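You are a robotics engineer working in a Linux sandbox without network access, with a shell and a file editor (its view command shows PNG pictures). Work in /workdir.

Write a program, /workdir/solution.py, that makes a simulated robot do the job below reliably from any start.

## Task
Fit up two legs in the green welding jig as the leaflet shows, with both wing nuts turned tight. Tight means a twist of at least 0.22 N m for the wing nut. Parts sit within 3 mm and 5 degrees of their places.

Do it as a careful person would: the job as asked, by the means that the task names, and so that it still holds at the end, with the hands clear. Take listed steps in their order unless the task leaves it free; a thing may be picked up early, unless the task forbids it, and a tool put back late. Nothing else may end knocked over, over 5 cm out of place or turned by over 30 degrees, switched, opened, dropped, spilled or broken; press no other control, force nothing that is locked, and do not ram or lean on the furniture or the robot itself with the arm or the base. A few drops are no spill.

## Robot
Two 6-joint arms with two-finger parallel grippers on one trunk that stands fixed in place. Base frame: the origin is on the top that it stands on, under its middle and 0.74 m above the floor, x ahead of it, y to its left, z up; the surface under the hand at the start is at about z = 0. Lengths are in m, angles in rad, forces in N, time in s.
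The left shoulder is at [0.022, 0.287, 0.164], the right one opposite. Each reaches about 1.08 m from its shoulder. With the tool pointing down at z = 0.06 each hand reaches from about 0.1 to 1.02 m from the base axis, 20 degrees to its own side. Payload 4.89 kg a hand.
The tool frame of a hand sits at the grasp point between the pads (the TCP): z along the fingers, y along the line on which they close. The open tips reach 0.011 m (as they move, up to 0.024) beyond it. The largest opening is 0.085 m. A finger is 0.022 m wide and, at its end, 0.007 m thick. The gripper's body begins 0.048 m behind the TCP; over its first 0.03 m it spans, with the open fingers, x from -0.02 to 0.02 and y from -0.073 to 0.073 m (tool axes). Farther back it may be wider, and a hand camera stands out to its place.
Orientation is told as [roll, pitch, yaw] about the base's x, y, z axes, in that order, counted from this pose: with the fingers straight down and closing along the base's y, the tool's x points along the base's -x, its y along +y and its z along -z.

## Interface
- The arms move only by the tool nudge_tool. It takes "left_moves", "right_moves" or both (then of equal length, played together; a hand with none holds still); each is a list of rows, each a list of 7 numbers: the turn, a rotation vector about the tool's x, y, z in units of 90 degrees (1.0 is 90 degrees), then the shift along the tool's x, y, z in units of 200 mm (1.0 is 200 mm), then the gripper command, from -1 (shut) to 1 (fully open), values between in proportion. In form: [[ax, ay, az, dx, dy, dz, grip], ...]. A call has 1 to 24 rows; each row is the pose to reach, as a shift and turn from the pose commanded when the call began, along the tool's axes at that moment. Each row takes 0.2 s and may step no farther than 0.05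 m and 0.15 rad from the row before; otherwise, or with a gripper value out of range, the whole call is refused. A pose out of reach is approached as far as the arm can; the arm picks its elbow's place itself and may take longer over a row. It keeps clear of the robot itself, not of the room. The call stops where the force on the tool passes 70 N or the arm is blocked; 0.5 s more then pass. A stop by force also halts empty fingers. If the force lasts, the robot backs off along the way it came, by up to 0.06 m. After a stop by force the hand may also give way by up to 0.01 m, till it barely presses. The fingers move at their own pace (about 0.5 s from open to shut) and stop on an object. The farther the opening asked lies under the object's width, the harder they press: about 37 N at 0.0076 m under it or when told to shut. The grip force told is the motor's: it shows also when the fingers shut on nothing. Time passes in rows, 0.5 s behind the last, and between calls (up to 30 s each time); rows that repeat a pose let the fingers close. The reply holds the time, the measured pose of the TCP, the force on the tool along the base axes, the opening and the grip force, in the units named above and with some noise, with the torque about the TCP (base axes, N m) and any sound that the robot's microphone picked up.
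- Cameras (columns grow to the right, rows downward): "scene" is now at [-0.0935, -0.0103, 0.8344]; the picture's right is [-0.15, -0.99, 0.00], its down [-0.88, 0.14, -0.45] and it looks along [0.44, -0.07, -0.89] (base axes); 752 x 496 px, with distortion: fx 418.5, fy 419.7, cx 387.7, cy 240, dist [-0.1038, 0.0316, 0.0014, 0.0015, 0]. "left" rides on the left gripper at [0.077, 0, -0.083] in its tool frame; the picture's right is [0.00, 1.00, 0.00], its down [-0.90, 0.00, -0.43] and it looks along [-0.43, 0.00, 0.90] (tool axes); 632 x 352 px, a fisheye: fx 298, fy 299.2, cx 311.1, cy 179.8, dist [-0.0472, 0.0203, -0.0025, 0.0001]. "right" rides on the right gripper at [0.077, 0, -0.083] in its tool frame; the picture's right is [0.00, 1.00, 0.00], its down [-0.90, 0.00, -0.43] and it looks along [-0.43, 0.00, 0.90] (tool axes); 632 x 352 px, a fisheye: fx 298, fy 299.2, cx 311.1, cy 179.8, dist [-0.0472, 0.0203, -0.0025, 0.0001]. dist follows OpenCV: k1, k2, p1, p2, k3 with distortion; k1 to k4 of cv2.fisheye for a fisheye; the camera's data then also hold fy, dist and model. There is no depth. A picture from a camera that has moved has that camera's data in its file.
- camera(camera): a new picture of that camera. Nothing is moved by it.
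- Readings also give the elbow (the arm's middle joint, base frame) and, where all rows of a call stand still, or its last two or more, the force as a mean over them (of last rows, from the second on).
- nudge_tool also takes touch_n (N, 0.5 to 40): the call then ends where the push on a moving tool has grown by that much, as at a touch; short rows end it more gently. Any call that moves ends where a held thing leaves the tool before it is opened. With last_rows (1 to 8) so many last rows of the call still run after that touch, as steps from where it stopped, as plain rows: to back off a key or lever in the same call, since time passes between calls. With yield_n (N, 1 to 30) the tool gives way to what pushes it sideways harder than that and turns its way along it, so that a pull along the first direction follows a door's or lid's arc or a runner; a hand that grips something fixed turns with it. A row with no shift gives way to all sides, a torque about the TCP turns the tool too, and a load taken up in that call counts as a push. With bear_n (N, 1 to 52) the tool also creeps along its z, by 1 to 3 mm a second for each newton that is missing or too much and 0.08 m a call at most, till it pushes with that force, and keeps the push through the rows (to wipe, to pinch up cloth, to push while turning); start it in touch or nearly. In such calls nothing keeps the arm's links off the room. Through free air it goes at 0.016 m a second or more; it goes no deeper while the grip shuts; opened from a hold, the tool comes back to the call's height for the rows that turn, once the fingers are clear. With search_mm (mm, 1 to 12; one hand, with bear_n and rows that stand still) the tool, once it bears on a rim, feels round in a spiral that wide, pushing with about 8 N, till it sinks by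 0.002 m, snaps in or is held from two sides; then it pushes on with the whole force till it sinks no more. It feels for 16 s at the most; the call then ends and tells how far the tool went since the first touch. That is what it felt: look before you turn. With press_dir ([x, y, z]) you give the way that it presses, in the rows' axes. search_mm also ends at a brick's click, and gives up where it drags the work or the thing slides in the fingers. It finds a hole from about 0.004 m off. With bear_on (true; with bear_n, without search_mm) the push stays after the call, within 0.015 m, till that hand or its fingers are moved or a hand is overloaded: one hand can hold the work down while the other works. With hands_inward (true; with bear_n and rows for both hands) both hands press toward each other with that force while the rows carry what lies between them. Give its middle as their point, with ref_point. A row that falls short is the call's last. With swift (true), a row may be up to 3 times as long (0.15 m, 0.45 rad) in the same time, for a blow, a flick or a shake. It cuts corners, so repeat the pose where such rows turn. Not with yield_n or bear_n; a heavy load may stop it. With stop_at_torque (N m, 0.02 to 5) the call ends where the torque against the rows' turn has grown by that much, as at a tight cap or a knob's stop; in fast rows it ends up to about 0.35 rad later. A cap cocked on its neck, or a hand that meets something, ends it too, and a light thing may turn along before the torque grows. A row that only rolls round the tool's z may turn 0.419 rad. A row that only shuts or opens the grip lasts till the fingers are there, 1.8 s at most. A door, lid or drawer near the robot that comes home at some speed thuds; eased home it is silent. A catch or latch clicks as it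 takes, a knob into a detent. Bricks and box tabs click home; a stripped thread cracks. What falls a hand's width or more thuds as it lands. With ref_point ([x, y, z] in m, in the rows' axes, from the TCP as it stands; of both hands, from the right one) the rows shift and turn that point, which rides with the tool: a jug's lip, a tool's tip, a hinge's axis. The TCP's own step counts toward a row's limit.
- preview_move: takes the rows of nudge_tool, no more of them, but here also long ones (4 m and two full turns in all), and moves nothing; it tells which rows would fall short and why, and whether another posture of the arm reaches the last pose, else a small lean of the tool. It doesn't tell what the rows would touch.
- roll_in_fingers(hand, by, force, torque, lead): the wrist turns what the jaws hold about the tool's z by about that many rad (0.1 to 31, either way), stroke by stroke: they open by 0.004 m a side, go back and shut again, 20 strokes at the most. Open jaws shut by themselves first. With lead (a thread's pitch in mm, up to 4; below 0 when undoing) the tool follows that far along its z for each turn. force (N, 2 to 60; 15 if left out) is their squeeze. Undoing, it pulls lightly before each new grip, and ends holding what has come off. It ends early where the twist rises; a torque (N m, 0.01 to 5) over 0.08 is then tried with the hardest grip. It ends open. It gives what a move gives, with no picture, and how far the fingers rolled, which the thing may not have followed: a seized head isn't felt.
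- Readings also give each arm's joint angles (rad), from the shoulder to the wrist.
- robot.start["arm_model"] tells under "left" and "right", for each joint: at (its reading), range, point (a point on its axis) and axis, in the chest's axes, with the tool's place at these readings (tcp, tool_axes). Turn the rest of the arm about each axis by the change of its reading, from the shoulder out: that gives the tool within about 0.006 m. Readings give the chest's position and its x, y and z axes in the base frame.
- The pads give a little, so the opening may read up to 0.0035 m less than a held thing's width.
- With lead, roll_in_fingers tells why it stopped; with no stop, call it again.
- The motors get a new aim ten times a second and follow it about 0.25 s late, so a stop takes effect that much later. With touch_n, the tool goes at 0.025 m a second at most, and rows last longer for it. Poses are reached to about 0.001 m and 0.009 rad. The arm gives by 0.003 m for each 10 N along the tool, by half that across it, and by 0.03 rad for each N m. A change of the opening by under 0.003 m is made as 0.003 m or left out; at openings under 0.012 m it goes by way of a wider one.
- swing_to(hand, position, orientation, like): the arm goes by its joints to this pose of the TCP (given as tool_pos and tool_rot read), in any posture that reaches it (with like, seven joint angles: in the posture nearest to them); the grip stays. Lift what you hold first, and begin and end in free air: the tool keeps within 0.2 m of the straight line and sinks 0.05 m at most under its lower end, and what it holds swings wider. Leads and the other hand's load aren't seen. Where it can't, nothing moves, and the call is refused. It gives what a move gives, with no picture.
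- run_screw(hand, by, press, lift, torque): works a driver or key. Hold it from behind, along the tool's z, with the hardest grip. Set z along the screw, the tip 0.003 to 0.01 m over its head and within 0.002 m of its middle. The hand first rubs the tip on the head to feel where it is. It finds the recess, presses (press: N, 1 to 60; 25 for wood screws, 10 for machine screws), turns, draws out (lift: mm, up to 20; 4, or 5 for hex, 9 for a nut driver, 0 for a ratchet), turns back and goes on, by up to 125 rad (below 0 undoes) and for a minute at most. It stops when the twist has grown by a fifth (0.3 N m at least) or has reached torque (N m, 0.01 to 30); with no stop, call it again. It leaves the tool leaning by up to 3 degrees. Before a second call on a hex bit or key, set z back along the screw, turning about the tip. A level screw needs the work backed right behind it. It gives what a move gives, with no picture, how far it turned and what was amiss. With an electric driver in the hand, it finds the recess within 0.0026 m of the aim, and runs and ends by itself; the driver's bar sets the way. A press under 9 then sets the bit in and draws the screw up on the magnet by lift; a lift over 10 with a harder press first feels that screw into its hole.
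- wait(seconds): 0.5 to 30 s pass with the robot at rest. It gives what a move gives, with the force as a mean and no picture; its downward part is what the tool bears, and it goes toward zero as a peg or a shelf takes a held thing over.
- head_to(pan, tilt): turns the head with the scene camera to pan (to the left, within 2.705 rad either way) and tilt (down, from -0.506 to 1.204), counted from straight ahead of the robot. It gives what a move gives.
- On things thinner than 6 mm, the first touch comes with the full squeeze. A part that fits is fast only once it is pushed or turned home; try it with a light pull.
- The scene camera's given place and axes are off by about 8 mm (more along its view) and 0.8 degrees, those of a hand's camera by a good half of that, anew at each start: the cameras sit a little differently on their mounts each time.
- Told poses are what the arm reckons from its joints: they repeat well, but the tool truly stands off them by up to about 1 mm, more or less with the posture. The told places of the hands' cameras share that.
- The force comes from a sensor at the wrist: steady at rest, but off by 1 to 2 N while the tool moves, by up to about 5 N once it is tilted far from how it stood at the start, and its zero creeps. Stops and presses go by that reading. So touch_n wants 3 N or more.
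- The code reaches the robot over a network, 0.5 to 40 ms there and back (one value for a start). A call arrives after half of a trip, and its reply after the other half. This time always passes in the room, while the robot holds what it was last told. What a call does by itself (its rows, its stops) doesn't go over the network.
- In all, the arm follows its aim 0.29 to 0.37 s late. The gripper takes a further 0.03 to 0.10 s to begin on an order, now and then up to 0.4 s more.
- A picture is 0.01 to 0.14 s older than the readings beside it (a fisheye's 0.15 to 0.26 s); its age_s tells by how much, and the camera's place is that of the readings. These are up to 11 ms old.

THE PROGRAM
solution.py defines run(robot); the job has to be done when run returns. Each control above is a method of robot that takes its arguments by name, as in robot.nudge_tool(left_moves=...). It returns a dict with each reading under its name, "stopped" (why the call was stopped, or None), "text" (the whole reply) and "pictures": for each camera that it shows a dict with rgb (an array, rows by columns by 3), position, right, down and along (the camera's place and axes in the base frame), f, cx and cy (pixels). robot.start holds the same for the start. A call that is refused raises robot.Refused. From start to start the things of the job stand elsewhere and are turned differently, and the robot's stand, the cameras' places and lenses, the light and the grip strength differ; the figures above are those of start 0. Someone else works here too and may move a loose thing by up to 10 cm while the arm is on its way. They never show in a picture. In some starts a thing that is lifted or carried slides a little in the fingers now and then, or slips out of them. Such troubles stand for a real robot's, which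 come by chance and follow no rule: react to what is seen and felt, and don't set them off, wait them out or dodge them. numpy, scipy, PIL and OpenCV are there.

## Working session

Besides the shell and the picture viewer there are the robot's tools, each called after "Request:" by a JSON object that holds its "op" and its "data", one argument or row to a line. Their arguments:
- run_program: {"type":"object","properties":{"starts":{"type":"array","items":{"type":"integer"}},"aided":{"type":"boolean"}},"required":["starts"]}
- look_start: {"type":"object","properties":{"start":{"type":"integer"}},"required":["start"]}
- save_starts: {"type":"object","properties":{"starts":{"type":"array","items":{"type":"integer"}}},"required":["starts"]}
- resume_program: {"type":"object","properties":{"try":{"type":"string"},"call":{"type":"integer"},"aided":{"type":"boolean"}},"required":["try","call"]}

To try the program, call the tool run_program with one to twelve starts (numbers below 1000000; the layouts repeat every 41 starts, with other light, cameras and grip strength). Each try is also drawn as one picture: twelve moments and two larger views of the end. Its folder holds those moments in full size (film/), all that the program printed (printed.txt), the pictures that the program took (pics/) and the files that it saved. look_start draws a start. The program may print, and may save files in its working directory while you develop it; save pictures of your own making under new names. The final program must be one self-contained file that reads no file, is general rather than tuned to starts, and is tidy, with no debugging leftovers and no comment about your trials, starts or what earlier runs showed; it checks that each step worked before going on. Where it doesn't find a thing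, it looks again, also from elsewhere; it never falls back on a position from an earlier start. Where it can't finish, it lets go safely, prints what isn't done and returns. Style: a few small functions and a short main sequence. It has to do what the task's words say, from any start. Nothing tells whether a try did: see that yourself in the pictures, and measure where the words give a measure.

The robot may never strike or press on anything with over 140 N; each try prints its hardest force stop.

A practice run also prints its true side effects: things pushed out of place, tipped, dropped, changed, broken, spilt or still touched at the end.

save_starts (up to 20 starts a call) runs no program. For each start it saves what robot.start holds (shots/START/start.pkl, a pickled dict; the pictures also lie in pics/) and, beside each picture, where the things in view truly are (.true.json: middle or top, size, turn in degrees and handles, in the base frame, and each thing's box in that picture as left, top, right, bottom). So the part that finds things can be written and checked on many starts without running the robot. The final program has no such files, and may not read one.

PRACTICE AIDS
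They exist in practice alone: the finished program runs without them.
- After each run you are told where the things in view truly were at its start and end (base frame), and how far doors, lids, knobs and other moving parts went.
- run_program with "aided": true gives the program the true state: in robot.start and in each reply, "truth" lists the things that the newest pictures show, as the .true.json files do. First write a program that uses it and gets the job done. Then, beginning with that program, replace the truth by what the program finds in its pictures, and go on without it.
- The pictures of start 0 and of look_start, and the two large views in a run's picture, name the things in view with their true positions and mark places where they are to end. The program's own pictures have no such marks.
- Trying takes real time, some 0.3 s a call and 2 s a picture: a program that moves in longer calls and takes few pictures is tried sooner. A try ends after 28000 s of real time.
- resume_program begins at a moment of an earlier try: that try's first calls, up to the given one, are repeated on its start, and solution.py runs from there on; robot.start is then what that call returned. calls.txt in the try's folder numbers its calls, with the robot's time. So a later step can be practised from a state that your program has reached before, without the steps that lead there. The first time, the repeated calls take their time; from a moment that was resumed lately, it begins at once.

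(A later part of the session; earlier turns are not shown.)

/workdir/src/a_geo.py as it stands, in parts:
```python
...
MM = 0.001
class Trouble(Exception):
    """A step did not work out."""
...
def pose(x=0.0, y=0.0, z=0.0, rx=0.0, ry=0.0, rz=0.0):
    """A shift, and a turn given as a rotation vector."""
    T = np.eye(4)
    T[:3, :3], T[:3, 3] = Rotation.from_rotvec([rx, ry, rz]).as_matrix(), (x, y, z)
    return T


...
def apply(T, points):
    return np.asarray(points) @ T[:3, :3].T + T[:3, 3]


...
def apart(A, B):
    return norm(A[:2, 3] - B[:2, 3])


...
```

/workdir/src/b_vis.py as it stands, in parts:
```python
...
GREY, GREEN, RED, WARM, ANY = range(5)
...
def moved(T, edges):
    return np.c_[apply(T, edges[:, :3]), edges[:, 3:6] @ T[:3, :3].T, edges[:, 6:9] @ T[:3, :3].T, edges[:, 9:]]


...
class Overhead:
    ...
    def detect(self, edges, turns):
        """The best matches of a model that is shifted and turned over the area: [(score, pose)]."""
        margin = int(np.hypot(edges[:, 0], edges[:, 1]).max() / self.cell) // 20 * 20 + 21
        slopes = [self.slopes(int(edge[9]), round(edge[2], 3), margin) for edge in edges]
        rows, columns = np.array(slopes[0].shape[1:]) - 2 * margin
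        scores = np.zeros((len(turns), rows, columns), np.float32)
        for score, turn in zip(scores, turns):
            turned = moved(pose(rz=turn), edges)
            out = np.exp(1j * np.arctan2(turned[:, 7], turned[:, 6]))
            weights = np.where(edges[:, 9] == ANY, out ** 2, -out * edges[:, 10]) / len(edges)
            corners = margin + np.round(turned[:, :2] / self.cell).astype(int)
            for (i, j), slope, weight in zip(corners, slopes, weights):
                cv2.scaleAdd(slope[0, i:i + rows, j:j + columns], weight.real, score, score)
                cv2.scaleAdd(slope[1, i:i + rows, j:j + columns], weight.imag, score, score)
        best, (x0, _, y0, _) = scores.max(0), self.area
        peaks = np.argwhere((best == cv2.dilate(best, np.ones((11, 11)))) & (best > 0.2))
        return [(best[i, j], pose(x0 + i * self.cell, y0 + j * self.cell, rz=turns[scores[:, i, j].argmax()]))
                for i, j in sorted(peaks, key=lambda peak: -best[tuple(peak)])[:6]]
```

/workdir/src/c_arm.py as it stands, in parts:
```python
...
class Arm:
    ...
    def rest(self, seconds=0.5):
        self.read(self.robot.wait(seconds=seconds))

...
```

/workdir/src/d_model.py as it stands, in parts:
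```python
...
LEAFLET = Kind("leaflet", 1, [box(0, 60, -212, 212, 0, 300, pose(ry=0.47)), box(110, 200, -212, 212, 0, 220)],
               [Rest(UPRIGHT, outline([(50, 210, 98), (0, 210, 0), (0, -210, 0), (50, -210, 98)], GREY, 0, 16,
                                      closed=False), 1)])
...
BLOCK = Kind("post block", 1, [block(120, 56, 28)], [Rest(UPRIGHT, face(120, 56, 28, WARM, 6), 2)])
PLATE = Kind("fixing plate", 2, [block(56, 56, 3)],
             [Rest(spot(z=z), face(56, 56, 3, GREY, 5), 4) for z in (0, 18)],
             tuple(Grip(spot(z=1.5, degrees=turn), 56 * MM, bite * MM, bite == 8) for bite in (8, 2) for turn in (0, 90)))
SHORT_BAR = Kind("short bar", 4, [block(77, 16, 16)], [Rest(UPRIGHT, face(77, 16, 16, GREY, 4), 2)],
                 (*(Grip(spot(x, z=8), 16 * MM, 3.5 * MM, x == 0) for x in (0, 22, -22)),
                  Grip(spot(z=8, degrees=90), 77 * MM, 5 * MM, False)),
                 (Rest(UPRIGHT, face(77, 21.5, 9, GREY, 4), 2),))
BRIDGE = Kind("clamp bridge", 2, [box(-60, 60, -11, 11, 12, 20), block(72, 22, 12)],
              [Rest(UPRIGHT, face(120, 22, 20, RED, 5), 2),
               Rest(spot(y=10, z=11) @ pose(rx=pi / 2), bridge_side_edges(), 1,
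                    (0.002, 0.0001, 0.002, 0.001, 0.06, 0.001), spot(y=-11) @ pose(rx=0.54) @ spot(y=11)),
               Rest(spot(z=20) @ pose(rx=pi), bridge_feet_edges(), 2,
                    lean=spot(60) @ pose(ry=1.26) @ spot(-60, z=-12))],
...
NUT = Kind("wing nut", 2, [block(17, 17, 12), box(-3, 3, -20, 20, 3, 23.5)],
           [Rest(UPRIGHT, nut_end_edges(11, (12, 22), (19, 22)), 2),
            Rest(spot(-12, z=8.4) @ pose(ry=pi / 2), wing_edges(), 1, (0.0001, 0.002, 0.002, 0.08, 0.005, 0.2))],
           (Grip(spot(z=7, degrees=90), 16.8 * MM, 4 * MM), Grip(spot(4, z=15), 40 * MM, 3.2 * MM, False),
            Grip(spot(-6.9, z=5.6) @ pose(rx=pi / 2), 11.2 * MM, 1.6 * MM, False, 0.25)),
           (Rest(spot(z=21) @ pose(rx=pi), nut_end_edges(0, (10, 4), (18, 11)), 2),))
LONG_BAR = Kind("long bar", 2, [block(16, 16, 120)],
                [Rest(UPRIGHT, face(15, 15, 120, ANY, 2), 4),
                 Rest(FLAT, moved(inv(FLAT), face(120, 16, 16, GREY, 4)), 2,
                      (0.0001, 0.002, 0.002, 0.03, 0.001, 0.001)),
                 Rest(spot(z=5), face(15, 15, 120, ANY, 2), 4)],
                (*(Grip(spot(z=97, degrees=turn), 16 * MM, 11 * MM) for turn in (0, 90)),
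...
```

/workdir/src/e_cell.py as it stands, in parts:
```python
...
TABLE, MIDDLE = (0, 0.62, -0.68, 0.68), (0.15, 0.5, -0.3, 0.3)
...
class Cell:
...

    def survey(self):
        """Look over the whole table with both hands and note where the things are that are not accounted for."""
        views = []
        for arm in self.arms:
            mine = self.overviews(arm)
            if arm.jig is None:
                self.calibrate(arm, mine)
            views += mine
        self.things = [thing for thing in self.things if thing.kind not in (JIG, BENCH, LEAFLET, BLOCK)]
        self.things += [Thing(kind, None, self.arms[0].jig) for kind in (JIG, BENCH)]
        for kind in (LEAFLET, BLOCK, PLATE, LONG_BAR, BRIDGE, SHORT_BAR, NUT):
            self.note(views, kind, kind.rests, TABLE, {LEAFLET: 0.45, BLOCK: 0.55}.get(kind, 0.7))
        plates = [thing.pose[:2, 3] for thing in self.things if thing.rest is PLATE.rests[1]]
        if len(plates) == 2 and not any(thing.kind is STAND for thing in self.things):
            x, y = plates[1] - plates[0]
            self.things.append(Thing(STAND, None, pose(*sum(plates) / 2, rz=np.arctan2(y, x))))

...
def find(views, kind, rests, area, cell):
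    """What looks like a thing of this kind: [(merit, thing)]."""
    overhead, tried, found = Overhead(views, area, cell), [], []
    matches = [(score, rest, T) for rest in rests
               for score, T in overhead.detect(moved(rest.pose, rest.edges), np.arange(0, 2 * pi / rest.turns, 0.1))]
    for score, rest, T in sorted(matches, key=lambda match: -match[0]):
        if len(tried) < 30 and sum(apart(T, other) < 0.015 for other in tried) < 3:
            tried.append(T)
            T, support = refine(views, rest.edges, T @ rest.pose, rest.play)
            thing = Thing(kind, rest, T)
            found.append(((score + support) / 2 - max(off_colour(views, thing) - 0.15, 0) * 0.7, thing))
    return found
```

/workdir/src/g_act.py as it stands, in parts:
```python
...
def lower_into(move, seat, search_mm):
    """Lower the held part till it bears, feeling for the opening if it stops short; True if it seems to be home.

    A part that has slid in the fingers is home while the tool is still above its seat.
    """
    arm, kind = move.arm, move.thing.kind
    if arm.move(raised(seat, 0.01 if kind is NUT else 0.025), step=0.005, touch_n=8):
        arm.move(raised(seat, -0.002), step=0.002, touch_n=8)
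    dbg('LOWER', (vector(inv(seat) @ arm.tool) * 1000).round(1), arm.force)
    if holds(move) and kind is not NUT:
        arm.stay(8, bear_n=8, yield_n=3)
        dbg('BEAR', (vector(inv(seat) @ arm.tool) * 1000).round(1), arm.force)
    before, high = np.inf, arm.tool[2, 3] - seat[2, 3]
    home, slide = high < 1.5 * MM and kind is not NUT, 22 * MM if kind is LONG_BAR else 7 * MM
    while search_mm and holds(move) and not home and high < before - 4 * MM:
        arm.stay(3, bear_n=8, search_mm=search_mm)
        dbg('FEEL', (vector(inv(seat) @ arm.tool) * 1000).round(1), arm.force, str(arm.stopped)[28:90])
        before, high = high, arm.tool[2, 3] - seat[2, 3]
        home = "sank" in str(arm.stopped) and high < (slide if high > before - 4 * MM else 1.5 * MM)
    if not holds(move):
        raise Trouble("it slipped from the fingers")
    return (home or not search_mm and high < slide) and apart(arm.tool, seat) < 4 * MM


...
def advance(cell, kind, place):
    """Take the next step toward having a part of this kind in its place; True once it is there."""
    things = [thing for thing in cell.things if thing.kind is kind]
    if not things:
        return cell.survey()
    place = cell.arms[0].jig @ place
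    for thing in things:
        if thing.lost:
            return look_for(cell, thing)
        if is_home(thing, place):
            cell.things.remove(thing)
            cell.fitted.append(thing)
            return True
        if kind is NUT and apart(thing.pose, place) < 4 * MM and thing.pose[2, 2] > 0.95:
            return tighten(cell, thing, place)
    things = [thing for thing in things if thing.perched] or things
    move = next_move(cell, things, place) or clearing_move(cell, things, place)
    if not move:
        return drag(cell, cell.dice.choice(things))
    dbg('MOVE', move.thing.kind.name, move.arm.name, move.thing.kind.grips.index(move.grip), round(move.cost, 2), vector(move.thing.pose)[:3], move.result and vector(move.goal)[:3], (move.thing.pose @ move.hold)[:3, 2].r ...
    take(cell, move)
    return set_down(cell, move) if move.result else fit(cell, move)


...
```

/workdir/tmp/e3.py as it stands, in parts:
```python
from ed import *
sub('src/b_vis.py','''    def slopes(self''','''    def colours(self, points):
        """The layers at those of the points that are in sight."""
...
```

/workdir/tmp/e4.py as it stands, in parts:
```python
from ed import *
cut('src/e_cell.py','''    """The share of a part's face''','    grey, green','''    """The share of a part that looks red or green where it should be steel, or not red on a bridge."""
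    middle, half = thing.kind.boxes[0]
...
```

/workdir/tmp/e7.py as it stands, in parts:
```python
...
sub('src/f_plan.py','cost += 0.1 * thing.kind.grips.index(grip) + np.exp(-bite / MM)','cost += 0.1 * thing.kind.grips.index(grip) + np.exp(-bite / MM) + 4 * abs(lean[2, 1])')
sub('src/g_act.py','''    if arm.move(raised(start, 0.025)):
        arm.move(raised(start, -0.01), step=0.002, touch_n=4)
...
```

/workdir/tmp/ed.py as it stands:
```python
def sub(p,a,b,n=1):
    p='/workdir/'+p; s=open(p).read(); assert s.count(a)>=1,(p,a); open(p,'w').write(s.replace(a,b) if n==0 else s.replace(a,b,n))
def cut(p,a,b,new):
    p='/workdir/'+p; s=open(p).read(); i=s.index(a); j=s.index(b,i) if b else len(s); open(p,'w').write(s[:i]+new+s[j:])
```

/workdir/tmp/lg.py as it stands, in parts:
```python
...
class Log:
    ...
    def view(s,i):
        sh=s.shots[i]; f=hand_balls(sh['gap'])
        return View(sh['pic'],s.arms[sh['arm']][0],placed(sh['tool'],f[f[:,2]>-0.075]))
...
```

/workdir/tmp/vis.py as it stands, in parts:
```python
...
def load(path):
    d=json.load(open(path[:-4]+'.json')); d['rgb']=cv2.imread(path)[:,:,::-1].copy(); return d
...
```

```bash
cd /workdir/runs; awk '/^#132 /,/^#150 /' 034_start39/dev.txt | grep -v -E 'camera|wait' | cut -c1-190; echo; awk '/^#6[0-9] /,/^#86 /' 034_start15/dev.txt | grep -v -E 'camera|wait|FOUND' | cut -c1-250 | head -40
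```

```text
MEASURE short bar 0.9 0.96 [-0.2  0.2  0.  -0.   0.  -0.8]
#133 t264.1 nudge l 2  [0.1817, 0.181, 0.0584] [0.002, -0.262, 2.838] F [0.6, 1.3, 0.0] T [-0.2, 0.11, 0.08] gap 0.0275 0.2
#134 t266.4 nudge l 8 {'touch_n': 6} [0.1823, 0.1809, 0.0278] [0.002, -0.262, 2.829] F [0.5, 1.2, 0.5] T [-0.21, 0.1, 0.08] gap 0.0275 0.1
#135 t267.7 nudge l 2  [0.1822, 0.1809, 0.0278] [0.002, -0.26, 2.829] F [0.1, 1.1, 0.2] T [-0.2, 0.04, 0.05] gap 0.0161 25.2
#136 t269.6 nudge l 6  [0.1919, 0.1784, 0.097] [0.002, -0.262, 2.829] F [-0.1, 1.9, -2.6] T [-0.27, 0.05, 0.07] gap 0.0161 25.0
#137 t275.2 nudge l 24  [0.451, 0.2271, 0.1272] [0.07, -0.098, -0.985] F [-1.3, 0.6, -2.0] T [-0.13, -0.2, 0.02] gap 0.0161 24.9
#138 t277.9 nudge l 10  [0.5436, 0.2995, 0.0966] [0.002, -0.264, -0.005] F [-1.3, 0.4, -2.0] T [-0.07, -0.2, -0.01] gap 0.0161 24.6
#139 t279.1 nudge l 2  [0.5542, 0.2996, 0.0576] [0.002, -0.262, 0.003] F [-1.3, 0.9, -1.7] T [-0.14, -0.17, -0.02] gap 0.0161 25.1
#140 t280.8 nudge l 4 {'touch_n': 6} [0.5533, 0.3003, 0.04] [0.002, -0.262, 0.003] F [-3.0, 0.6, -1.5] T [-0.08, -0.18, -0.02] gap 0.0161 24.8 stopped in row 4 (left hand): the force on the 
SET [ -2.3   0.3 -12.   -2.8  -1.9  -2.9]
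#141 t282.2 nudge l 2  [0.5545, 0.2993, 0.0398] [0.002, -0.262, 0.003] F [-0.9, 0.5, -0.7] T [-0.11, -0.18, -0.04] gap 0.0284 0.0
#142 t284.3 nudge l 7  [0.5442, 0.3001, 0.1087] [0.002, -0.262, 0.003] F [-1.2, 0.3, -1.4] T [-0.07, -0.23, -0.03] gap 0.0284 0.0
MOVE short bar left 0 0.18 [0.56 0.3  0.  ] None [ 0.  0. -1.]
#143 t286.5 nudge l 6  [0.61, 0.35, 0.1255] [-0.005, 0.004, -0.007] F [-1.1, 0.6, -0.4] T [-0.13, -0.15, 0.01] gap 0.0284 0.1
#146 t289.1 nudge l 4  [0.5601, 0.2998, 0.0997] [-0.005, 0.004, -0.007] F [-0.6, 1.1, -0.1] T [-0.17, -0.09, 0.01] gap 0.0284 0.0
MEASURE short bar 0.9 0.95 [ -9.6   3.2   0.   -0.    0.  195.3]
#149 t291.3 nudge l 2  [0.55, 0.3027, 0.0586] [-0.005, -0.002, 0.197] F [-0.4, 0.9, -0.3] T [-0.12, -0.06, 0.03] gap 0.0284 0.0
#150 t293.7 nudge l 8 {'touch_n': 6} [0.5508, 0.303, 0.0286] [-0.005, -0.002, 0.197] F [-1.0, 1.1, 0.0] T [-0.17, -0.13, 0.01] gap 0.0284 0.0

#62 t134.3 nudge l 4  [0.4689, 0.2782, 0.1015] [-0.004, 0.0, 1.883] F [0.3, 0.2, -0.3] T [-0.03, 0.05, 0.0] gap 0.0676 0.1
MEASURE fixing plate 0.87 1.0 [ 0.7  0.3 -0.  -0.  -0.   1.4]
#65 t136.4 nudge l 2  [0.468, 0.2795, 0.0612] [-0.004, 0.0, 1.883] F [1.0, -0.2, 1.1] T [0.04, 0.16, 0.01] gap 0.0676 0.1
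#66 t138.7 nudge l 8 {'touch_n': 6} [0.4684, 0.2794, 0.0316] [0.007, 0.005, 1.883] F [0.5, 0.0, -0.6] T [0.02, 0.07, 0.0] gap 0.0676 0.1
#67 t139.9 nudge l 2  [0.4684, 0.2794, 0.0315] [0.007, 0.005, 1.883] F [0.1, 0.1, -0.7] T [-0.01, 0.01, 0.01] gap 0.0559 23.6
#68 t141.8 nudge l 6  [0.468, 0.2794, 0.1014] [0.007, 0.005, 1.883] F [0.0, 0.1, -1.6] T [0.01, 0.02, -0.02] gap 0.0559 23.5
#69 t144.4 nudge l 10  [0.3415, 0.0268, 0.0803] [-0.002, 0.007, 1.569] F [0.4, 0.2, -1.2] T [-0.03, 0.07, -0.01] gap 0.0559 23.8
#70 t145.6 nudge l 4 {'touch_n': 8} [0.3425, 0.0271, 0.0741] [-0.002, 0.005, 1.569] F [0.4, 0.2, 0.9] T [-0.04, 0.05, 0.0] gap 0.0559 24.1 stopped in row 4 (left hand): the force on the tool changed by as much as was asked; the commanded pose now lie
LOWER [ -0.3   0.7 -36.6   2.   -0.1   1.2] [0.4 0.2 0.9]
#71 t147.9 nudge l 8 {'bear_n': 8, 'yield_n': 3} [0.3426, 0.027, 0.0741] [-0.002, 0.005, 1.569] F [-1.5, 1.5, 8.5] T [0.01, 0.07, -0.01] gap 0.0559 24.0
BEAR [ -0.2   0.6 -36.6   2.   -0.1   1.2] [-1.5  1.5  8.5]
#72 t153.8 nudge l 3 {'bear_n': 8, 'search_mm': 3} [0.3437, 0.03, 0.0407] [-0.004, 0.012, 1.572] F [0.6, 0.5, 0.7] T [-0.03, 0.11, 0.0] gap 0.0559 23.9 the left tool went since the first touch: [0.001, 0.0028, -0.0332] stopped in row 3 (left hand): i
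FEEL [-3.4 -0.5 -3.2  4.   6.9 -1.9] [0.6 0.5 0.7] : it sank and bears again, or is held from two sides; the comm
#73 t164.2 nudge l 3 {'bear_n': 8, 'search_mm': 3} [0.3436, 0.0308, 0.0394] [-0.021, 0.014, 1.573] F [0.5, -0.8, 1.1] T [0.01, 0.0, 0.01] gap 0.0559 23.7 the left tool went since the first touch: [-0.0003, 0.0008, -0.0014] stopped in row 3 (left hand
FEEL [-4.2 -0.4 -1.9 21.   8.8 -2.9] [ 0.5 -0.8  1.1] : it sank and bears again, or is held from two sides; the comm
#74 t166.0 nudge l 6  [0.3426, 0.0267, 0.0805] [0.003, 0.007, 1.574] F [0.5, -0.1, -1.2] T [0.04, 0.07, -0.02] gap 0.0559 24.0
#75 t167.4 nudge l 4 {'touch_n': 8} [0.3427, 0.0264, 0.0726] [0.003, 0.007, 1.574] F [0.3, 0.1, 0.2] T [-0.02, 0.04, 0.01] gap 0.0559 23.6 stopped in row 4 (left hand): the force on the tool changed by as much as was asked; the commanded pose now lie
LOWER [  0.4   0.5 -35.1  -3.    1.9  -3.8] [0.3 0.1 0.2]
#76 t169.6 nudge l 8 {'bear_n': 8, 'yield_n': 3} [0.3428, 0.0263, 0.0726] [0.002, 0.007, 1.574] F [-1.5, 1.5, 7.6] T [0.02, 0.0, 0.02] gap 0.0559 23.7
BEAR [  0.5   0.4 -35.1  -2.    1.9  -3.8] [-1.5  1.5  7.6]
#77 t175.8 nudge l 3 {'bear_n': 8, 'search_mm': 5} [0.3429, 0.0296, 0.0391] [-0.014, 0.009, 1.573] F [-0.2, -0.1, 0.8] T [0.06, -0.05, 0.01] gap 0.0559 23.8 the left tool went since the first touch: [-0.0003, 0.0034, -0.0334] stopped in row 3 (left h
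FEEL [-3.   0.3 -1.6 14.   3.9 -2.9] [-0.2 -0.1  0.8] : it sank and bears again, or is held from two sides; the comm
#78 t180.9 nudge l 3 {'bear_n': 8, 'search_mm': 5} [0.3427, 0.031, 0.0389] [-0.014, 0.016, 1.585] F [1.3, -1.4, -0.4] T [0.05, 0.08, 0.0] gap 0.0559 23.8 the left tool went since the first touch: [0.0, 0.0014, -0.0004] stopped in row 3 (left hand): i
FEEL [ -4.4   0.5  -1.4  14.2  10.8 -14.9] [ 1.3 -1.4 -0.4] : it sank and bears again, or is held from two sides; the comm
#79 t182.8 nudge l 6  [0.3432, 0.0264, 0.0802] [0.004, 0.005, 1.574] F [0.5, 0.0, -1.4] T [0.02, 0.06, -0.02] gap 0.0559 23.7
#80 t184.1 nudge l 4 {'touch_n': 8} [0.3437, 0.0263, 0.0721] [0.004, 0.005, 1.574] F [0.5, -0.4, 0.5] T [0.0, 0.02, 0.0] gap 0.0559 23.7 stopped in row 4 (left hand): the force on the tool changed by as much as was asked; the commanded pose now lies 
LOWER [  0.5  -0.5 -34.6  -4.   -0.1  -3.8] [ 0.5 -0.4  0.5]
#81 t186.3 nudge l 8 {'bear_n': 8, 'yield_n': 3} [0.3437, 0.0263, 0.0721] [0.002, 0.005, 1.574] F [-1.1, 1.1, 7.7] T [0.02, 0.03, 0.0] gap 0.0559 24.2
BEAR [  0.5  -0.5 -34.6  -2.   -0.1  -3.8] [-1.1  1.1  7.7]
#82 t187.3 nudge l 2  [0.3425, 0.0261, 0.0772] [0.002, 0.005, 1.566] F [-0.4, 0.2, -2.0] T [-0.03, -0.06, -0.01] gap 0.0559 23.5
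TROUBLE fixing plate it did not go home
#83 t190.0 nudge l 10  [0.4689, 0.28, 0.1015] [-0.004, 0.002, 1.883] F [-0.1, -0.7, -0.5] T [0.1, -0.02, 0.0] gap 0.0559 23.6
#84 t191.1 nudge l 2  [0.4682, 0.2799, 0.062] [-0.004, 0.002, 1.883] F [0.0, -0.1, -1.0] T [0.04, 0.01, 0.02] gap 0.0559 23.7
#85 t192.7 nudge l 5 {'touch_n': 6} [0.4688, 0.2799, 0.0421] [-0.004, 0.002, 1.883] F [0.8, -0.5, -0.6] T [0.09, 0.12, 0.01] gap 0.0559 24.1
#86 t194.3 nudge l 17 {'touch_n': 3} [0.469, 0.2796, 0.0378] [-0.004, 0.002, 1.883] F [0.5, 0.2, 0.1] T [-0.01, 0.07, -0.01] gap 0.0559 23.7 stopped in row 5 (left hand): the force on the tool changed by as much as was asked; the commanded pose now l
```

```bash
cd /workdir/runs; grep 'FOUND leaflet' 034_start39/dev.txt | head; for d in 02[34]_start* 03[34]_start*; do echo $d $(grep -m2 'FOUND leaflet' $d/dev.txt | awk '{print $4}') $(grep -m2 'FOUND post' $d/dev.txt | awk '{print $5}'); done 2>/dev/null | column -c 160
```

```text
FOUND leaflet 0 0.64 [ 0.4379 -0.6564  0.0159] True
FOUND leaflet 0 0.64 [ 0.4259 -0.6564  0.0159] False
FOUND leaflet 0 0.64 [ 0.4759 -0.6565  0.0159] True
FOUND leaflet 0 0.63 [ 0.4898 -0.6565  0.0159] True
FOUND leaflet 0 0.63 [ 0.5479 -0.6566  0.0159] True
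FOUND leaflet 0 0.61 [ 0.284  -0.6564  0.0159] Truebash: column: command not found
```

View /workdir/shots/39/pics/000_scene.png

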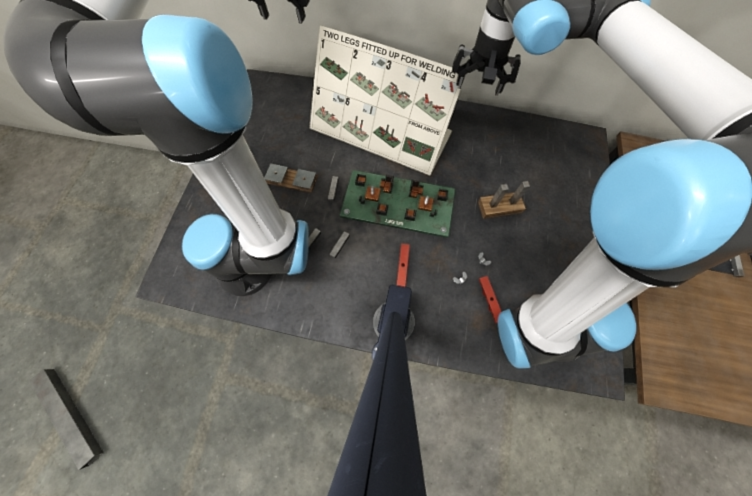

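```bash
cd /workdir/runs; for d in 02[1-4]_start* 03[34]_start*; do echo -n "${d/_start/:} $(grep -m3 'FOUND leaflet' $d/dev.txt | awk '{printf "%s ",$4}')/ $(grep -m2 'FOUND post' $d/dev.txt | awk '{printf "%s ",$5}')| "; done 2>/dev/null | fold -w 170; echo; cat ../tmp/sv.py | head -30; cat ../shots/39/pics/000_scene.true.json | python3 -c "
import json,sys
for t in json.load(sys.stdin)['things']:
    if t['name']=='leaflet': print(t)"
```

```text
021:1 0.79 0.57 0.56 / 0.77 0.45 | 021:2 0.76 0.62 0.61 / 0.73 0.43 | 021:4 0.87 0.6 0.6 / 0.66 0.38 | 021:5 0.83 0.59 0.58 / 0.63 0.39 | 021:6 0.84 0.59 0.59 / 0.75 0.43
 | 021:7 0.89 0.61 0.58 / 0.77 0.46 | 022:1 0.8 0.56 0.55 / 0.77 0.45 | 022:13 0.7 0.63 0.62 / 0.74 0.44 | 022:4 0.87 0.61 0.6 / 0.66 0.39 | 022:5 0.83 0.59 0.58 / 0.62 0
.4 | 022:6 0.84 0.58 0.58 / 0.76 0.43 | 022:7 0.88 0.6 0.58 / 0.77 0.46 | 023:14 0.66 0.56 0.55 / 0.77 0.41 | 023:15 0.69 0.6 0.59 / 0.66 0.38 | 023:17 0.76 0.52 0.52 / 0
.78 0.41 | 023:18 0.85 0.58 0.58 / 0.72 0.41 | 023:19 0.64 0.59 0.59 / 0.77 0.44 | 023:20 0.83 0.57 0.56 / 0.75 0.36 | 023:21 0.76 0.52 0.52 / 0.74 0.39 | 023:22 0.72 0.5
6 0.52 / 0.64 0.51 | 023:23 0.7 0.53 0.5 / 0.77 0.51 | 023:24 0.52 0.52 0.51 / 0.7 0.43 | 023:25 0.59 0.56 0.56 / 0.76 0.48 | 023:26 0.65 0.65 0.65 / 0.7 0.37 | 024:28 0.
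67 0.58 0.58 / 0.71 0.4 | 024:29 0.85 0.6 0.59 / 0.77 0.41 | 024:30 0.79 0.56 0.55 / 0.67 0.39 | 024:31 0.81 0.64 0.64 / 0.74 0.44 | 024:32 0.66 0.54 0.52 / 0.71 0.43 | 0
24:37 0.69 0.58 0.58 / 0.75 0.47 | 033:30 0.78 0.56 0.54 / 0.67 0.39 | 033:31 0.81 0.65 0.65 / 0.75 0.44 | 033:33 0.85 0.6 0.58 / 0.71 0.34 | 033:34 0.77 0.52 0.51 / 0.73
 0.46 | 033:35 0.68 0.6 0.59 / 0.75 0.41 | 033:48 0.82 0.57 0.55 / 0.75 0.45 | 034:14 0.67 0.56 0.56 / 0.78 0.42 | 034:15 0.7 0.6 0.59 / 0.66 0.38 | 034:36 0.81 0.57 0.57
 / 0.75 0.44 | 034:38 0.66 0.65 0.65 / 0.72 0.41 | 034:39 0.64 0.64 0.64 / 0.79 0.32 | 034:40 0.83 0.58 0.56 / 0.73 0.37 | 
import sys,pickle,numpy as np,cv2
from vis import *
log,jig,truth=pickle.load(open(f'../runs/009_start{sys.argv[1]}/log.pkl','rb'))
side=sys.argv[2]
ims=[l[4]['rgb'] for l in log if l[1]==side][:9]
save('a.png',tile(ims,3))
{'name': 'leaflet', 'centre': [0.592, 0.155, 0.133], 'size': [0.42, 0.193, 0.265], 'yaw': -104.0, 'tilt': 0, 'foot_top_z': [0.0, 0.265], 'box': [309, 25, 467, 176]}
```

```bash
cd /workdir/tmp; python3 - <<'E'
from ed import *
cut('src/b_vis.py','''        scores = np.zeros((len(turns), rows''',None,'''        best, angles = np.zeros((2, rows, columns), np.float32)
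        for turn in turns:
            turned, score = moved(pose(rz=turn), edges), np.zeros_like(best)
            out = np.exp(1j * np.arctan2(turned[:, 7], turned[:, 6]))
            weights = np.where(edges[:, 9] == ANY, out ** 2, -out * edges[:, 10]) / len(edges)
            corners = margin + np.round(turned[:, :2] / self.cell).astype(int)
            for (i, j), slope, weight in zip(corners, slopes, weights):
                cv2.scaleAdd(slope[0, i:i + rows, j:j + columns], weight.real, score, score)
                cv2.scaleAdd(slope[1, i:i + rows, j:j + columns], weight.imag, score, score)
            angles[score > best], best = turn, np.maximum(score, best)
        peaks = np.argwhere((best == cv2.dilate(best, np.ones((11, 11)))) & (best > 0.2))
        return [(best[i, j], pose(self.area[0] + i * self.cell, self.area[2] + j * self.cell, rz=angles[i, j]))
                for i, j in sorted(peaks, key=lambda peak: -best[tuple(peak)])[:6]]
''')
sub('src/e_cell.py','''    matches = [(score, rest, T) for rest in rests
               for score, T in overhead.detect(moved(rest.pose, rest.edges), np.arange(0, 2 * pi / rest.turns, 0.1))]
''','''    step = min(0.1, 0.0055 / kind.boxes[0][1].max())
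    matches = [(score, rest, T) for rest in rests
               for score, T in overhead.detect(moved(rest.pose, rest.edges), np.arange(0, 2 * pi / rest.turns, step))]
''')
sub('src/g_act.py','''    return (home or not search_mm and high < slide) and apart(arm.tool, seat) < 4 * MM''','''    return (home or not search_mm and high < slide) and apart(arm.tool, seat) < (4 if kind is NUT else 7) * MM''')
E
cat > lf.py <<'E'
from lg import *
import time
def survey_views(run):
    L=Log(run); idx=list(itertools.takewhile(lambda i:L.shots[i]['gap']<.003,range(min(18,len(L.shots)))))
    truth={}
    for i in idx:
        for t in L.shots[i]['truth'] or []: truth[t['name'],tuple(np.round(t['centre'],2))]=t
    return L,[L.view(i) for i in idx],list(truth.values())
if __name__=='__main__':
  for run in sys.argv[1:]:
    L,V,tr=survey_views(run); t=[t for t in tr if t['name']=='leaflet'][0]
    T=pose(*t['centre'][:2],rz=np.radians(t['yaw']+90))@pose(-.095); t0=time.time()
    F=sorted(find(V,LEAFLET,LEAFLET.rests,TABLE,2*MM),key=lambda f:-f[0])
    print(run,len(V),*[f"{m:.2f}({apart(th.pose,T)*1000:.0f})" for m,th in F],round(time.time()-t0),flush=True)
E
export OMP_NUM_THREADS=1 OPENBLAS_NUM_THREADS=1; python3 lf.py 034_start39 034_start38 023_start24 023_start26 023_start25 023_start19 034_start14 024_start32 033_start35 033_start33
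```

```text
034_start39 18 0.82(1) 0.62(854) 0.59(30) 0.55(45) 0.54(59) 0.54(112) 7
034_start38 18 0.86(1) 0.66(627) 0.65(624) 0.65(621) 0.60(25) 0.58(39) 7
023_start24 18 0.83(1) 0.64(547) 0.63(547) 0.62(549) 0.61(551) 0.56(45) 7
023_start26 18 0.85(1) 0.66(726) 0.65(723) 0.65(722) 0.58(45) 0.58(58) 7
023_start25 18 0.80(0) 0.65(736) 0.64(740) 0.58(43) 0.55(59) 0.54(112) 7
023_start19 18 0.79(1) 0.64(559) 0.55(46) 0.53(35) 0.52(63) 0.51(111) 7
034_start14 18 0.85(2) 0.63(604) 0.62(604) 0.62(605) 0.59(35) 0.58(606) 8
024_start32 18 0.85(1) 0.63(634) 0.63(643) 0.62(640) 0.62(662) 0.59(44) 8
033_start35 18 0.84(2) 0.65(614) 0.64(613) 0.64(618) 0.64(612) 0.59(14) 7
033_start33 18 0.86(2) 0.66(628) 0.65(624) 0.65(627) 0.65(625) 0.60(22) 8
```

```bash
cd /workdir/tmp; cat > lf2.py <<'E'
from lf import *
for run in sys.argv[1:]:
    try: L,V,tr=survey_views(run)
    except FileNotFoundError: continue
    o=[]; J=L.arms['left'][1]
    for k in(LEAFLET,BLOCK,PLATE,LONG_BAR,BRIDGE,SHORT_BAR,NUT):
        C=[np.array(t['centre'][:2]) for t in tr if t['name']==k.name]
        F=find(V,k,k.rests,TABLE,2*MM)
        def mid(th): return apply(th.pose,[.095,0,0] if k is LEAFLET else k.boxes[0][0][:3,3])[:2]
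        def under(th):
            x,y,_=apply(inv(J),th.top); return abs(x)<.075 and abs(y)<.15
        good=[max([m for m,th in F if norm(mid(th)-c)<.009],default=0) for c in C]
        bad=[m for m,th in F if not under(th) and all(norm(mid(th)-c)>.016 for c in C)]
        o.append(f"{min(good,default=9):.2f}/{max(bad,default=0):.2f}")
    print(run,*o,flush=True)
E
export OMP_NUM_THREADS=1 OPENBLAS_NUM_THREADS=1; R=($(cd ../runs; ls -d 021_* 022_start13 023_* 024_start{28,29,32,37} 033_* 034_* 020_*)); (python3 lf2.py ${R[@]:0:20} > p1.txt 2>&1 &  python3 lf2.py ${R[@]:20} > p2.txt 2>&1; wait); echo leaflet block plate long bridge short nut; cat p1.txt p2.txt
```

```text
Still running in the background as job /tmp/bash_jobs.1000/6672bd78567c (pid 3473).
```

```bash
cat /tmp/bash_jobs.1000/6672bd78567c/stdout | sed 's/_start/:/; s/0\././g'
```

```text
leaflet block plate long bridge short nut
020:0 .86/.65 .74/.38 .89/.44 .85/.64 .92/.44 .96/.00 .91/.51
020:10 .88/.62 .74/.39 .90/.44 .79/.64 .89/.44 .92/.00 .88/.56
020:11 .86/.62 .68/.38 .88/.42 .82/.68 .82/.57 .87/.00 .85/.50
020:8 .83/.62 .71/.43 .86/.43 .87/.65 .85/.37 .89/.54 .87/.53
021:1 .91/.63 .78/.45 .88/.49 .85/.67 .92/.33 .91/.73 .89/.47
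021:2 .84/.59 .73/.44 .89/.59 .87/.64 .86/.35 .86/.00 .91/.53
021:4 .89/.65 .68/.39 .88/.41 .77/.66 .88/.35 .94/.00 .79/.56
021:5 .83/.66 .62/.38 .91/.43 .76/.65 .84/.46 .93/.00 .88/.55
021:6 .84/.59 .74/.44 .83/.44 .87/.62 .87/.34 .88/.00 .85/.50
021:7 .88/.66 .76/.45 .90/.46 .89/.69 .89/.24 .90/.74 .89/.49
022:13 .86/.57 .74/.44 .89/.44 .85/.65 .90/.43 .93/.00 .66/.55
023:19 .79/.64 .77/.44 .87/.45 .81/.64 .93/.43 .94/.53 .93/.51
023:20 .83/.64 .74/.35 .84/.48 .86/.65 .77/.25 .91/.58 .89/.52
023:21 .80/.63 .75/.40 .88/.48 .84/.67 .87/.32 .93/.00 .91/.49
023:22 .86/.62 .64/.51 .88/.43 .74/.65 .88/.37 .95/.00 .78/.55
023:24 .83/.64 .70/.43 .87/.42 .88/.65 .92/.37 .94/.00 .84/.60
023:25 .80/.65 .78/.44 .88/.45 .90/.67 .94/.40 .93/.00 .93/.62
023:26 .85/.66 .71/.37 .87/.45 .89/.64 .82/.31 .90/.00 .95/.53
024:28 .80/.64 .72/.40 .87/.48 .76/.64 .82/.33 .92/.00 .81/.55
024:29 .85/.64 .78/.49 .85/.47 .85/.64 .76/.45 .90/.00 .89/.53
024:32 .85/.63 .74/.44 .90/.45 .87/.64 .91/.34 .94/.00 .70/.53
024:37 .84/.65 .75/.46 .87/.43 .88/.61 .92/.43 .90/.00 .92/.55
033:30 .84/.67 .68/.40 .86/.45 .84/.63 .89/.42 .92/.00 .91/.48
033:31 .83/.65 .73/.43 .88/.51 .90/.63 .88/.36 .91/.00 .84/.54
033:33 .86/.66 .71/.34 .86/.42 .79/.63 .91/.37 .95/.00 .77/.51
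033:34 .78/.67 .74/.46 .79/.45 .86/.61 .86/.34 .91/.00 .88/.47
033:35 .84/.65 .75/.40 .88/.45 .83/.65 .83/.27 .92/.00 .89/.49
033:48 .82/.65 .76/.46 .86/.44 .89/.62 .92/.26 .89/.57 .84/.51
034:14 .85/.63 .77/.50 .87/.45 .76/.62 .91/.37 .93/.00 .74/.59
034:15 .88/.65 .67/.38 .90/.42 .81/.62 .88/.39 .90/.00 .90/.55
034:36 .85/.66 .76/.45 .87/.41 .90/.65 .88/.35 .95/.00 .94/.58
034:38 .86/.66 .73/.40 .89/.45 .79/.68 .93/.36 .95/.00 .90/.53
034:39 .82/.62 .79/.32 .86/.44 .79/.67 .86/.42 .87/.00 .93/.54
034:40 .84/.57 .74/.43 .83/.44 .91/.63 .85/.36 .89/.59 .89/.47
```

```bash
cd /workdir/tmp; python3 - <<'E'
from ed import *
sub('src/e_cell.py','def survey(self):','def survey(self, least=0.7):')
sub('src/e_cell.py','{LEAFLET: 0.45, BLOCK: 0.55}.get(kind, 0.7))','0.55 if kind is BLOCK else least)')
sub('src/g_act.py','''    things = [thing for thing in cell.things if thing.kind is kind]
    if not things:
        return cell.survey()
''','''    if not any(thing.kind is kind for thing in cell.things):
        cell.survey(max(0.7 - cell.doubt / 3, 0.55))
    things = [thing for thing in cell.things if thing.kind is kind]
    if not things:
        raise Trouble("none was found")
''')
E
cd ..; ./build.sh dev/base.py dev/hook.py
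```

```text
1279 solution.py
```

Request:
{"op": "run_program", "data": {
  "starts": [17,18,23,78,80,67],
  "aided": true
}}

```text
start 17: the program ran to its end; ended at 1142 s after 554 calls; force stops 0; side effects: none; picture: runs/035_start17/film.png
truly, at the start (base frame, m): fixing plate middle [0.454, 0.28, 0.02], turned -76.0 degrees; short bar middle [0.169, 0.301, 0.008], turned -98.0 degrees; short bar middle [0.138, 0.222, 0.008], turned -122.0 degrees; long bar middle [0.482, -0.154, 0.065], turned -95.0 degrees; clamp bridge middle [0.182, 0.056, 0.01], turned 27.0 degrees; fixing plate middle [0.476, 0.193, 0.02], turned -76.0 degrees; short bar middle [0.327, 0.214, 0.008], turned -117.0 degrees; short bar middle [0.188, 0.14, 0.008], turned -121.0 degrees; long bar middle [0.476, -0.213, 0.065], turned -95.0 degrees; clamp bridge middle [0.303, -0.299, 0.01], turned 25.0 degrees; wing nut middle [0.066, -0.28, 0.009], turned 166.0 degrees; wing nut middle [0.263, -0.385, 0.009], turned -100.0 degrees; leaflet middle [0.631, -0.085, 0.133], turned -91.0 degrees; post block middle [0.479, -0.184, 0.014], turned -95.0 degrees; plate stand middle [0.465, 0.237, 0.012], turned -76.0 degrees
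truly, at the end (base frame, m): fixing plate middle [0.343, 0.026, 0.026], turned -90.0 degrees; short bar middle [0.38, -0.14, 0.032], turned 180.0 degrees; short bar middle [0.33, -0.09, 0.032], turned -90.0 degrees; long bar middle [0.38, -0.09, 0.084], turned 90.0 degrees; clamp bridge middle [0.343, 0.027, 0.038], turned 45.0 degrees; fixing plate middle [0.343, -0.127, 0.026], turned -90.0 degrees; short bar middle [0.38, 0.039, 0.032], turned 0.0 degrees; short bar middle [0.331, -0.01, 0.032], turned 90.0 degrees; long bar middle [0.38, -0.01, 0.084], turned 90.0 degrees; clamp bridge middle [0.343, -0.128, 0.038], turned 135.0 degrees; wing nut middle [0.343, 0.027, 0.06], turned 98.0 degrees; wing nut middle [0.343, -0.127, 0.06], turned 127.0 degrees; plate stand middle [0.465, 0.237, 0.012], turned -76.0 degrees
fitted 12 t 1141.6 calls 554 MB 410 cpu 65

start 18: the program ran to its end; ended at 821 s after 414 calls; force stops 0; side effects: none; picture: runs/035_start18/film.png
truly, at the start (base frame, m): fixing plate middle [0.472, 0.257, 0.02], turned -108.0 degrees; short bar middle [0.225, 0.306, 0.008], turned -103.0 degrees; short bar middle [0.154, 0.245, 0.008], turned -63.0 degrees; long bar middle [0.476, -0.197, 0.065], turned -112.0 degrees; clamp bridge middle [0.442, -0.374, 0.01], turned -126.0 degrees; fixing plate middle [0.444, 0.172, 0.02], turned -108.0 degrees; short bar middle [0.261, 0.206, 0.008], turned -102.0 degrees; short bar middle [0.173, 0.101, 0.008], turned -82.0 degrees; long bar middle [0.453, -0.252, 0.065], turned -112.0 degrees; clamp bridge middle [0.17, 0.025, 0.01], turned 38.0 degrees; wing nut middle [0.268, -0.363, 0.009], turned 52.0 degrees; wing nut middle [0.153, -0.346, 0.009], turned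 67.0 degrees; leaflet middle [0.663, -0.043, 0.133], turned -90.0 degrees; post block middle [0.465, -0.224, 0.014], turned -112.0 degrees; plate stand middle [0.458, 0.214, 0.012], turned -108.0 degrees
truly, at the end (base frame, m): fixing plate middle [0.343, 0.027, 0.026], turned -90.0 degrees; short bar middle [0.33, -0.09, 0.032], turned -90.0 degrees; short bar middle [0.38, -0.139, 0.032], turned 0.0 degrees; long bar middle [0.476, -0.197, 0.065], turned -112.0 degrees; clamp bridge middle [0.342, 0.028, 0.038], turned -135.0 degrees; fixing plate middle [0.343, -0.127, 0.026], turned -90.0 degrees; short bar middle [0.33, -0.01, 0.032], turned 90.0 degrees; short bar middle [0.38, 0.039, 0.032], turned 180.0 degrees; long bar middle [0.453, -0.252, 0.065], turned -112.0 degrees; clamp bridge middle [0.342, -0.127, 0.038], turned 135.0 degrees; wing nut middle [0.343, 0.027, 0.06], turned 88.0 degrees; wing nut middle [0.153, -0.346, 0.009], turned 67.0 degrees; plate stand middle [0.458, 0.214, 0.012], turned -108.0 degrees; post block middle [0.465, -0.224, 0.014], turned -112.0 degrees; leaflet middle [0.663, -0.043, 0.133], turned -90.0 degrees
gave up
fitted 9 t 820.6 calls 414 MB 412 cpu 164

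start 23: the program ran to its end; ended at 2186 s after 1011 calls; force stops 0; side effects: none; picture: runs/035_start23/film.png
truly, at the start (base frame, m): fixing plate middle [0.372, 0.323, 0.02], turned -88.0 degrees; short bar middle [0.156, 0.286, 0.008], turned -105.0 degrees; short bar middle [0.173, 0.184, 0.008], turned -110.0 degrees; long bar middle [0.457, -0.3, 0.065], turned -78.0 degrees; clamp bridge middle [0.095, -0.161, 0.01], turned 145.0 degrees; fixing plate middle [0.375, 0.233, 0.02], turned -88.0 degrees; short bar middle [0.162, 0.092, 0.008], turned -60.0 degrees; short bar middle [0.331, 0.157, 0.008], turned -102.0 degrees; long bar middle [0.469, -0.359, 0.065], turned -78.0 degrees; clamp bridge middle [0.353, -0.453, 0.01], turned -179.0 degrees; wing nut middle [0.29, -0.268, 0.009], turned -65.0 degrees; wing nut middle [0.238, -0.326, 0.009], turned -152.0 degrees; leaflet middle [0.576, 0.01, 0.133], turned -99.0 degrees; post block middle [0.463, -0.33, 0.014], turned -78.0 degrees; plate stand middle [0.374, 0.278, 0.012], turned -88.0 degrees
truly, at the end (base frame, m): 
fitted 12 t 2186.3 calls 1011 MB 412 cpu 254

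start 78: the program ran to its end; ended at 1357 s after 617 calls; force stops 0; side effects: none; picture: runs/035_start78/film.png
truly, at the start (base frame, m): fixing plate middle [0.294, 0.246, 0.02], turned -99.0 degrees; short bar middle [0.233, 0.363, 0.008], turned -94.0 degrees; short bar middle [0.176, 0.277, 0.008], turned -64.0 degrees; long bar middle [0.302, -0.317, 0.065], turned -120.0 degrees; clamp bridge middle [0.039, -0.23, 0.01], turned 54.0 degrees; fixing plate middle [0.28, 0.157, 0.02], turned -99.0 degrees; short bar middle [0.074, 0.187, 0.008], turned -120.0 degrees; short bar middle [0.09, 0.1, 0.008], turned -124.0 degrees; long bar middle [0.272, -0.369, 0.065], turned -120.0 degrees; clamp bridge middle [0.368, -0.092, 0.01], turned 139.0 degrees; wing nut middle [0.171, -0.357, 0.009], turned -166.0 degrees; wing nut middle [0.094, -0.133, 0.009], turned 13.0 degrees; leaflet middle [0.548, -0.115, 0.133], turned -86.0 degrees; post block middle [0.287, -0.343, 0.014], turned -120.0 degrees; plate stand middle [0.287, 0.202, 0.012], turned -99.0 degrees
truly, at the end (base frame, m): fixing plate middle [0.243, 0.027, 0.026], turned 180.0 degrees; short bar middle [0.28, 0.039, 0.032], turned 180.0 degrees; short bar middle [0.231, -0.091, 0.032], turned 90.0 degrees; long bar middle [0.539, -0.461, 0.06], turned -135.0 degrees; clamp bridge middle [0.244, -0.127, 0.038], turned 135.0 degrees; fixing plate middle [0.243, -0.127, 0.026], turned -179.0 degrees; short bar middle [0.231, -0.011, 0.032], turned 90.0 degrees; short bar middle [0.28, -0.14, 0.032], turned 0.0 degrees; long bar middle [0.421, -0.479, 0.06], turned 0.0 degrees; clamp bridge middle [0.243, 0.027, 0.038], turned 45.0 degrees; wing nut middle [0.479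, 0.241, 0.008], turned -48.0 degrees; wing nut middle [0.243, 0.027, 0.06], turned 158.0 degrees; plate stand middle [0.287, 0.202, 0.012], turned -99.0 degrees
gave up
fitted 9 t 1356.6 calls 617 MB 410 cpu 213

start 80: the program ran to its end; ended at 1489 s after 720 calls; force stops 0; side effects: none; picture: runs/035_start80/film.png
truly, at the start (base frame, m): fixing plate middle [0.355, 0.426, 0.02], turned -92.0 degrees; short bar middle [0.163, 0.353, 0.008], turned -103.0 degrees; short bar middle [0.169, 0.265, 0.008], turned -109.0 degrees; long bar middle [0.376, -0.216, 0.065], turned -69.0 degrees; clamp bridge middle [0.151, 0.004, 0.01], turned -176.0 degrees; fixing plate middle [0.352, 0.336, 0.02], turned -92.0 degrees; short bar middle [0.176, 0.183, 0.008], turned -107.0 degrees; short bar middle [0.343, 0.246, 0.008], turned -86.0 degrees; long bar middle [0.398, -0.272, 0.065], turned -69.0 degrees; clamp bridge middle [0.107, -0.236, 0.01], turned 27.0 degrees; wing nut middle [0.148, -0.153, 0.009], turned 131.0 degrees; wing nut middle [0.213, -0.208, 0.009], turned 49.0 degrees; leaflet middle [0.592, 0.155, 0.133], turned -104.0 degrees; post block middle [0.387, -0.244, 0.014], turned -69.0 degrees; plate stand middle [0.353, 0.381, 0.012], turned -92.0 degrees
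truly, at the end (base frame, m): fixing plate middle [0.343, 0.127, 0.026], turned -90.0 degrees; short bar middle [0.38, -0.039, 0.032], turned -72.0 degrees; short bar middle [0.331, 0.01, 0.032], turned 90.0 degrees; long bar middle [0.38, 0.01, 0.084], turned 0.0 degrees; clamp bridge middle [0.342, 0.127, 0.038], turned -135.0 degrees; fixing plate middle [0.343, -0.027, 0.026], turned -90.0 degrees; short bar middle [0.38, 0.14, 0.032], turned 180.0 degrees; short bar middle [0.331, 0.09, 0.032], turned 90.0 degrees; long bar middle [0.38, 0.09, 0.084], turned 90.0 degrees; clamp bridge middle [0.343, -0.027, 0.038], turned 135.0 degrees; wing nut middle [0.343, 0.127, 0.06], turned 35.0 degrees; wing nut middle [0.343, -0.027, 0.06], turned -58.0 degrees; plate stand middle [0.354, 0.381, 0.012], turned -92.0 degrees; post block middle [0.387, -0.244, 0.014], turned -69.0 degrees
fitted 12 t 1489.0 calls 720 MB 412 cpu 91

start 67: the program ran to its end; ended at 1345 s after 617 calls; force stops 0; side effects: none; picture: runs/035_start67/film.png
truly, at the start (base frame, m): fixing plate middle [0.414, 0.365, 0.02], turned -82.0 degrees; short bar middle [0.368, 0.463, 0.008], turned -71.0 degrees; short bar middle [0.216, 0.37, 0.008], turned -75.0 degrees; long bar middle [0.483, -0.205, 0.065], turned -85.0 degrees; clamp bridge middle [0.306, -0.189, 0.01], turned -9.0 degrees; fixing plate middle [0.426, 0.276, 0.02], turned -82.0 degrees; short bar middle [0.159, 0.172, 0.008], turned -121.0 degrees; short bar middle [0.268, 0.239, 0.008], turned -93.0 degrees; long bar middle [0.487, -0.265, 0.065], turned -85.0 degrees; clamp bridge middle [0.432, -0.38, 0.01], turned -115.0 degrees; wing nut middle [0.232, 0.034, 0.009], turned -109.0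 degrees; wing nut middle [0.218, -0.301, 0.009], turned 35.0 degrees; leaflet middle [0.589, 0.071, 0.133], turned -92.0 degrees; post block middle [0.485, -0.235, 0.014], turned -85.0 degrees; plate stand middle [0.42, 0.32, 0.012], turned -82.0 degrees
truly, at the end (base frame, m): fixing plate middle [0.342, 0.127, 0.026], turned -90.0 degrees; short bar middle [0.33, 0.09, 0.032], turned 90.0 degrees; short bar middle [0.38, -0.039, 0.032], turned 0.0 degrees; long bar middle [0.38, 0.01, 0.084], turned 180.0 degrees; clamp bridge middle [0.342, 0.127, 0.038], turned -135.0 degrees; fixing plate middle [0.343, -0.027, 0.026], turned -90.0 degrees; short bar middle [0.38, 0.139, 0.032], turned -180.0 degrees; short bar middle [0.331, 0.01, 0.032], turned -91.0 degrees; long bar middle [0.38, 0.09, 0.084], turned 90.0 degrees; clamp bridge middle [0.342, -0.026, 0.038], turned -45.0 degrees; wing nut middle [0.343, -0.027, 0.06], turned 117.0 degrees; wing nut middle [0.343, 0.127, 0.06], turned 106.0 degrees; plate stand middle [0.42, 0.32, 0.012], turned -82.0 degrees; post block middle [0.485, -0.235, 0.014], turned -86.0 degrees
fitted 12 t 1345.1 calls 617 MB 412 cpu 124
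```

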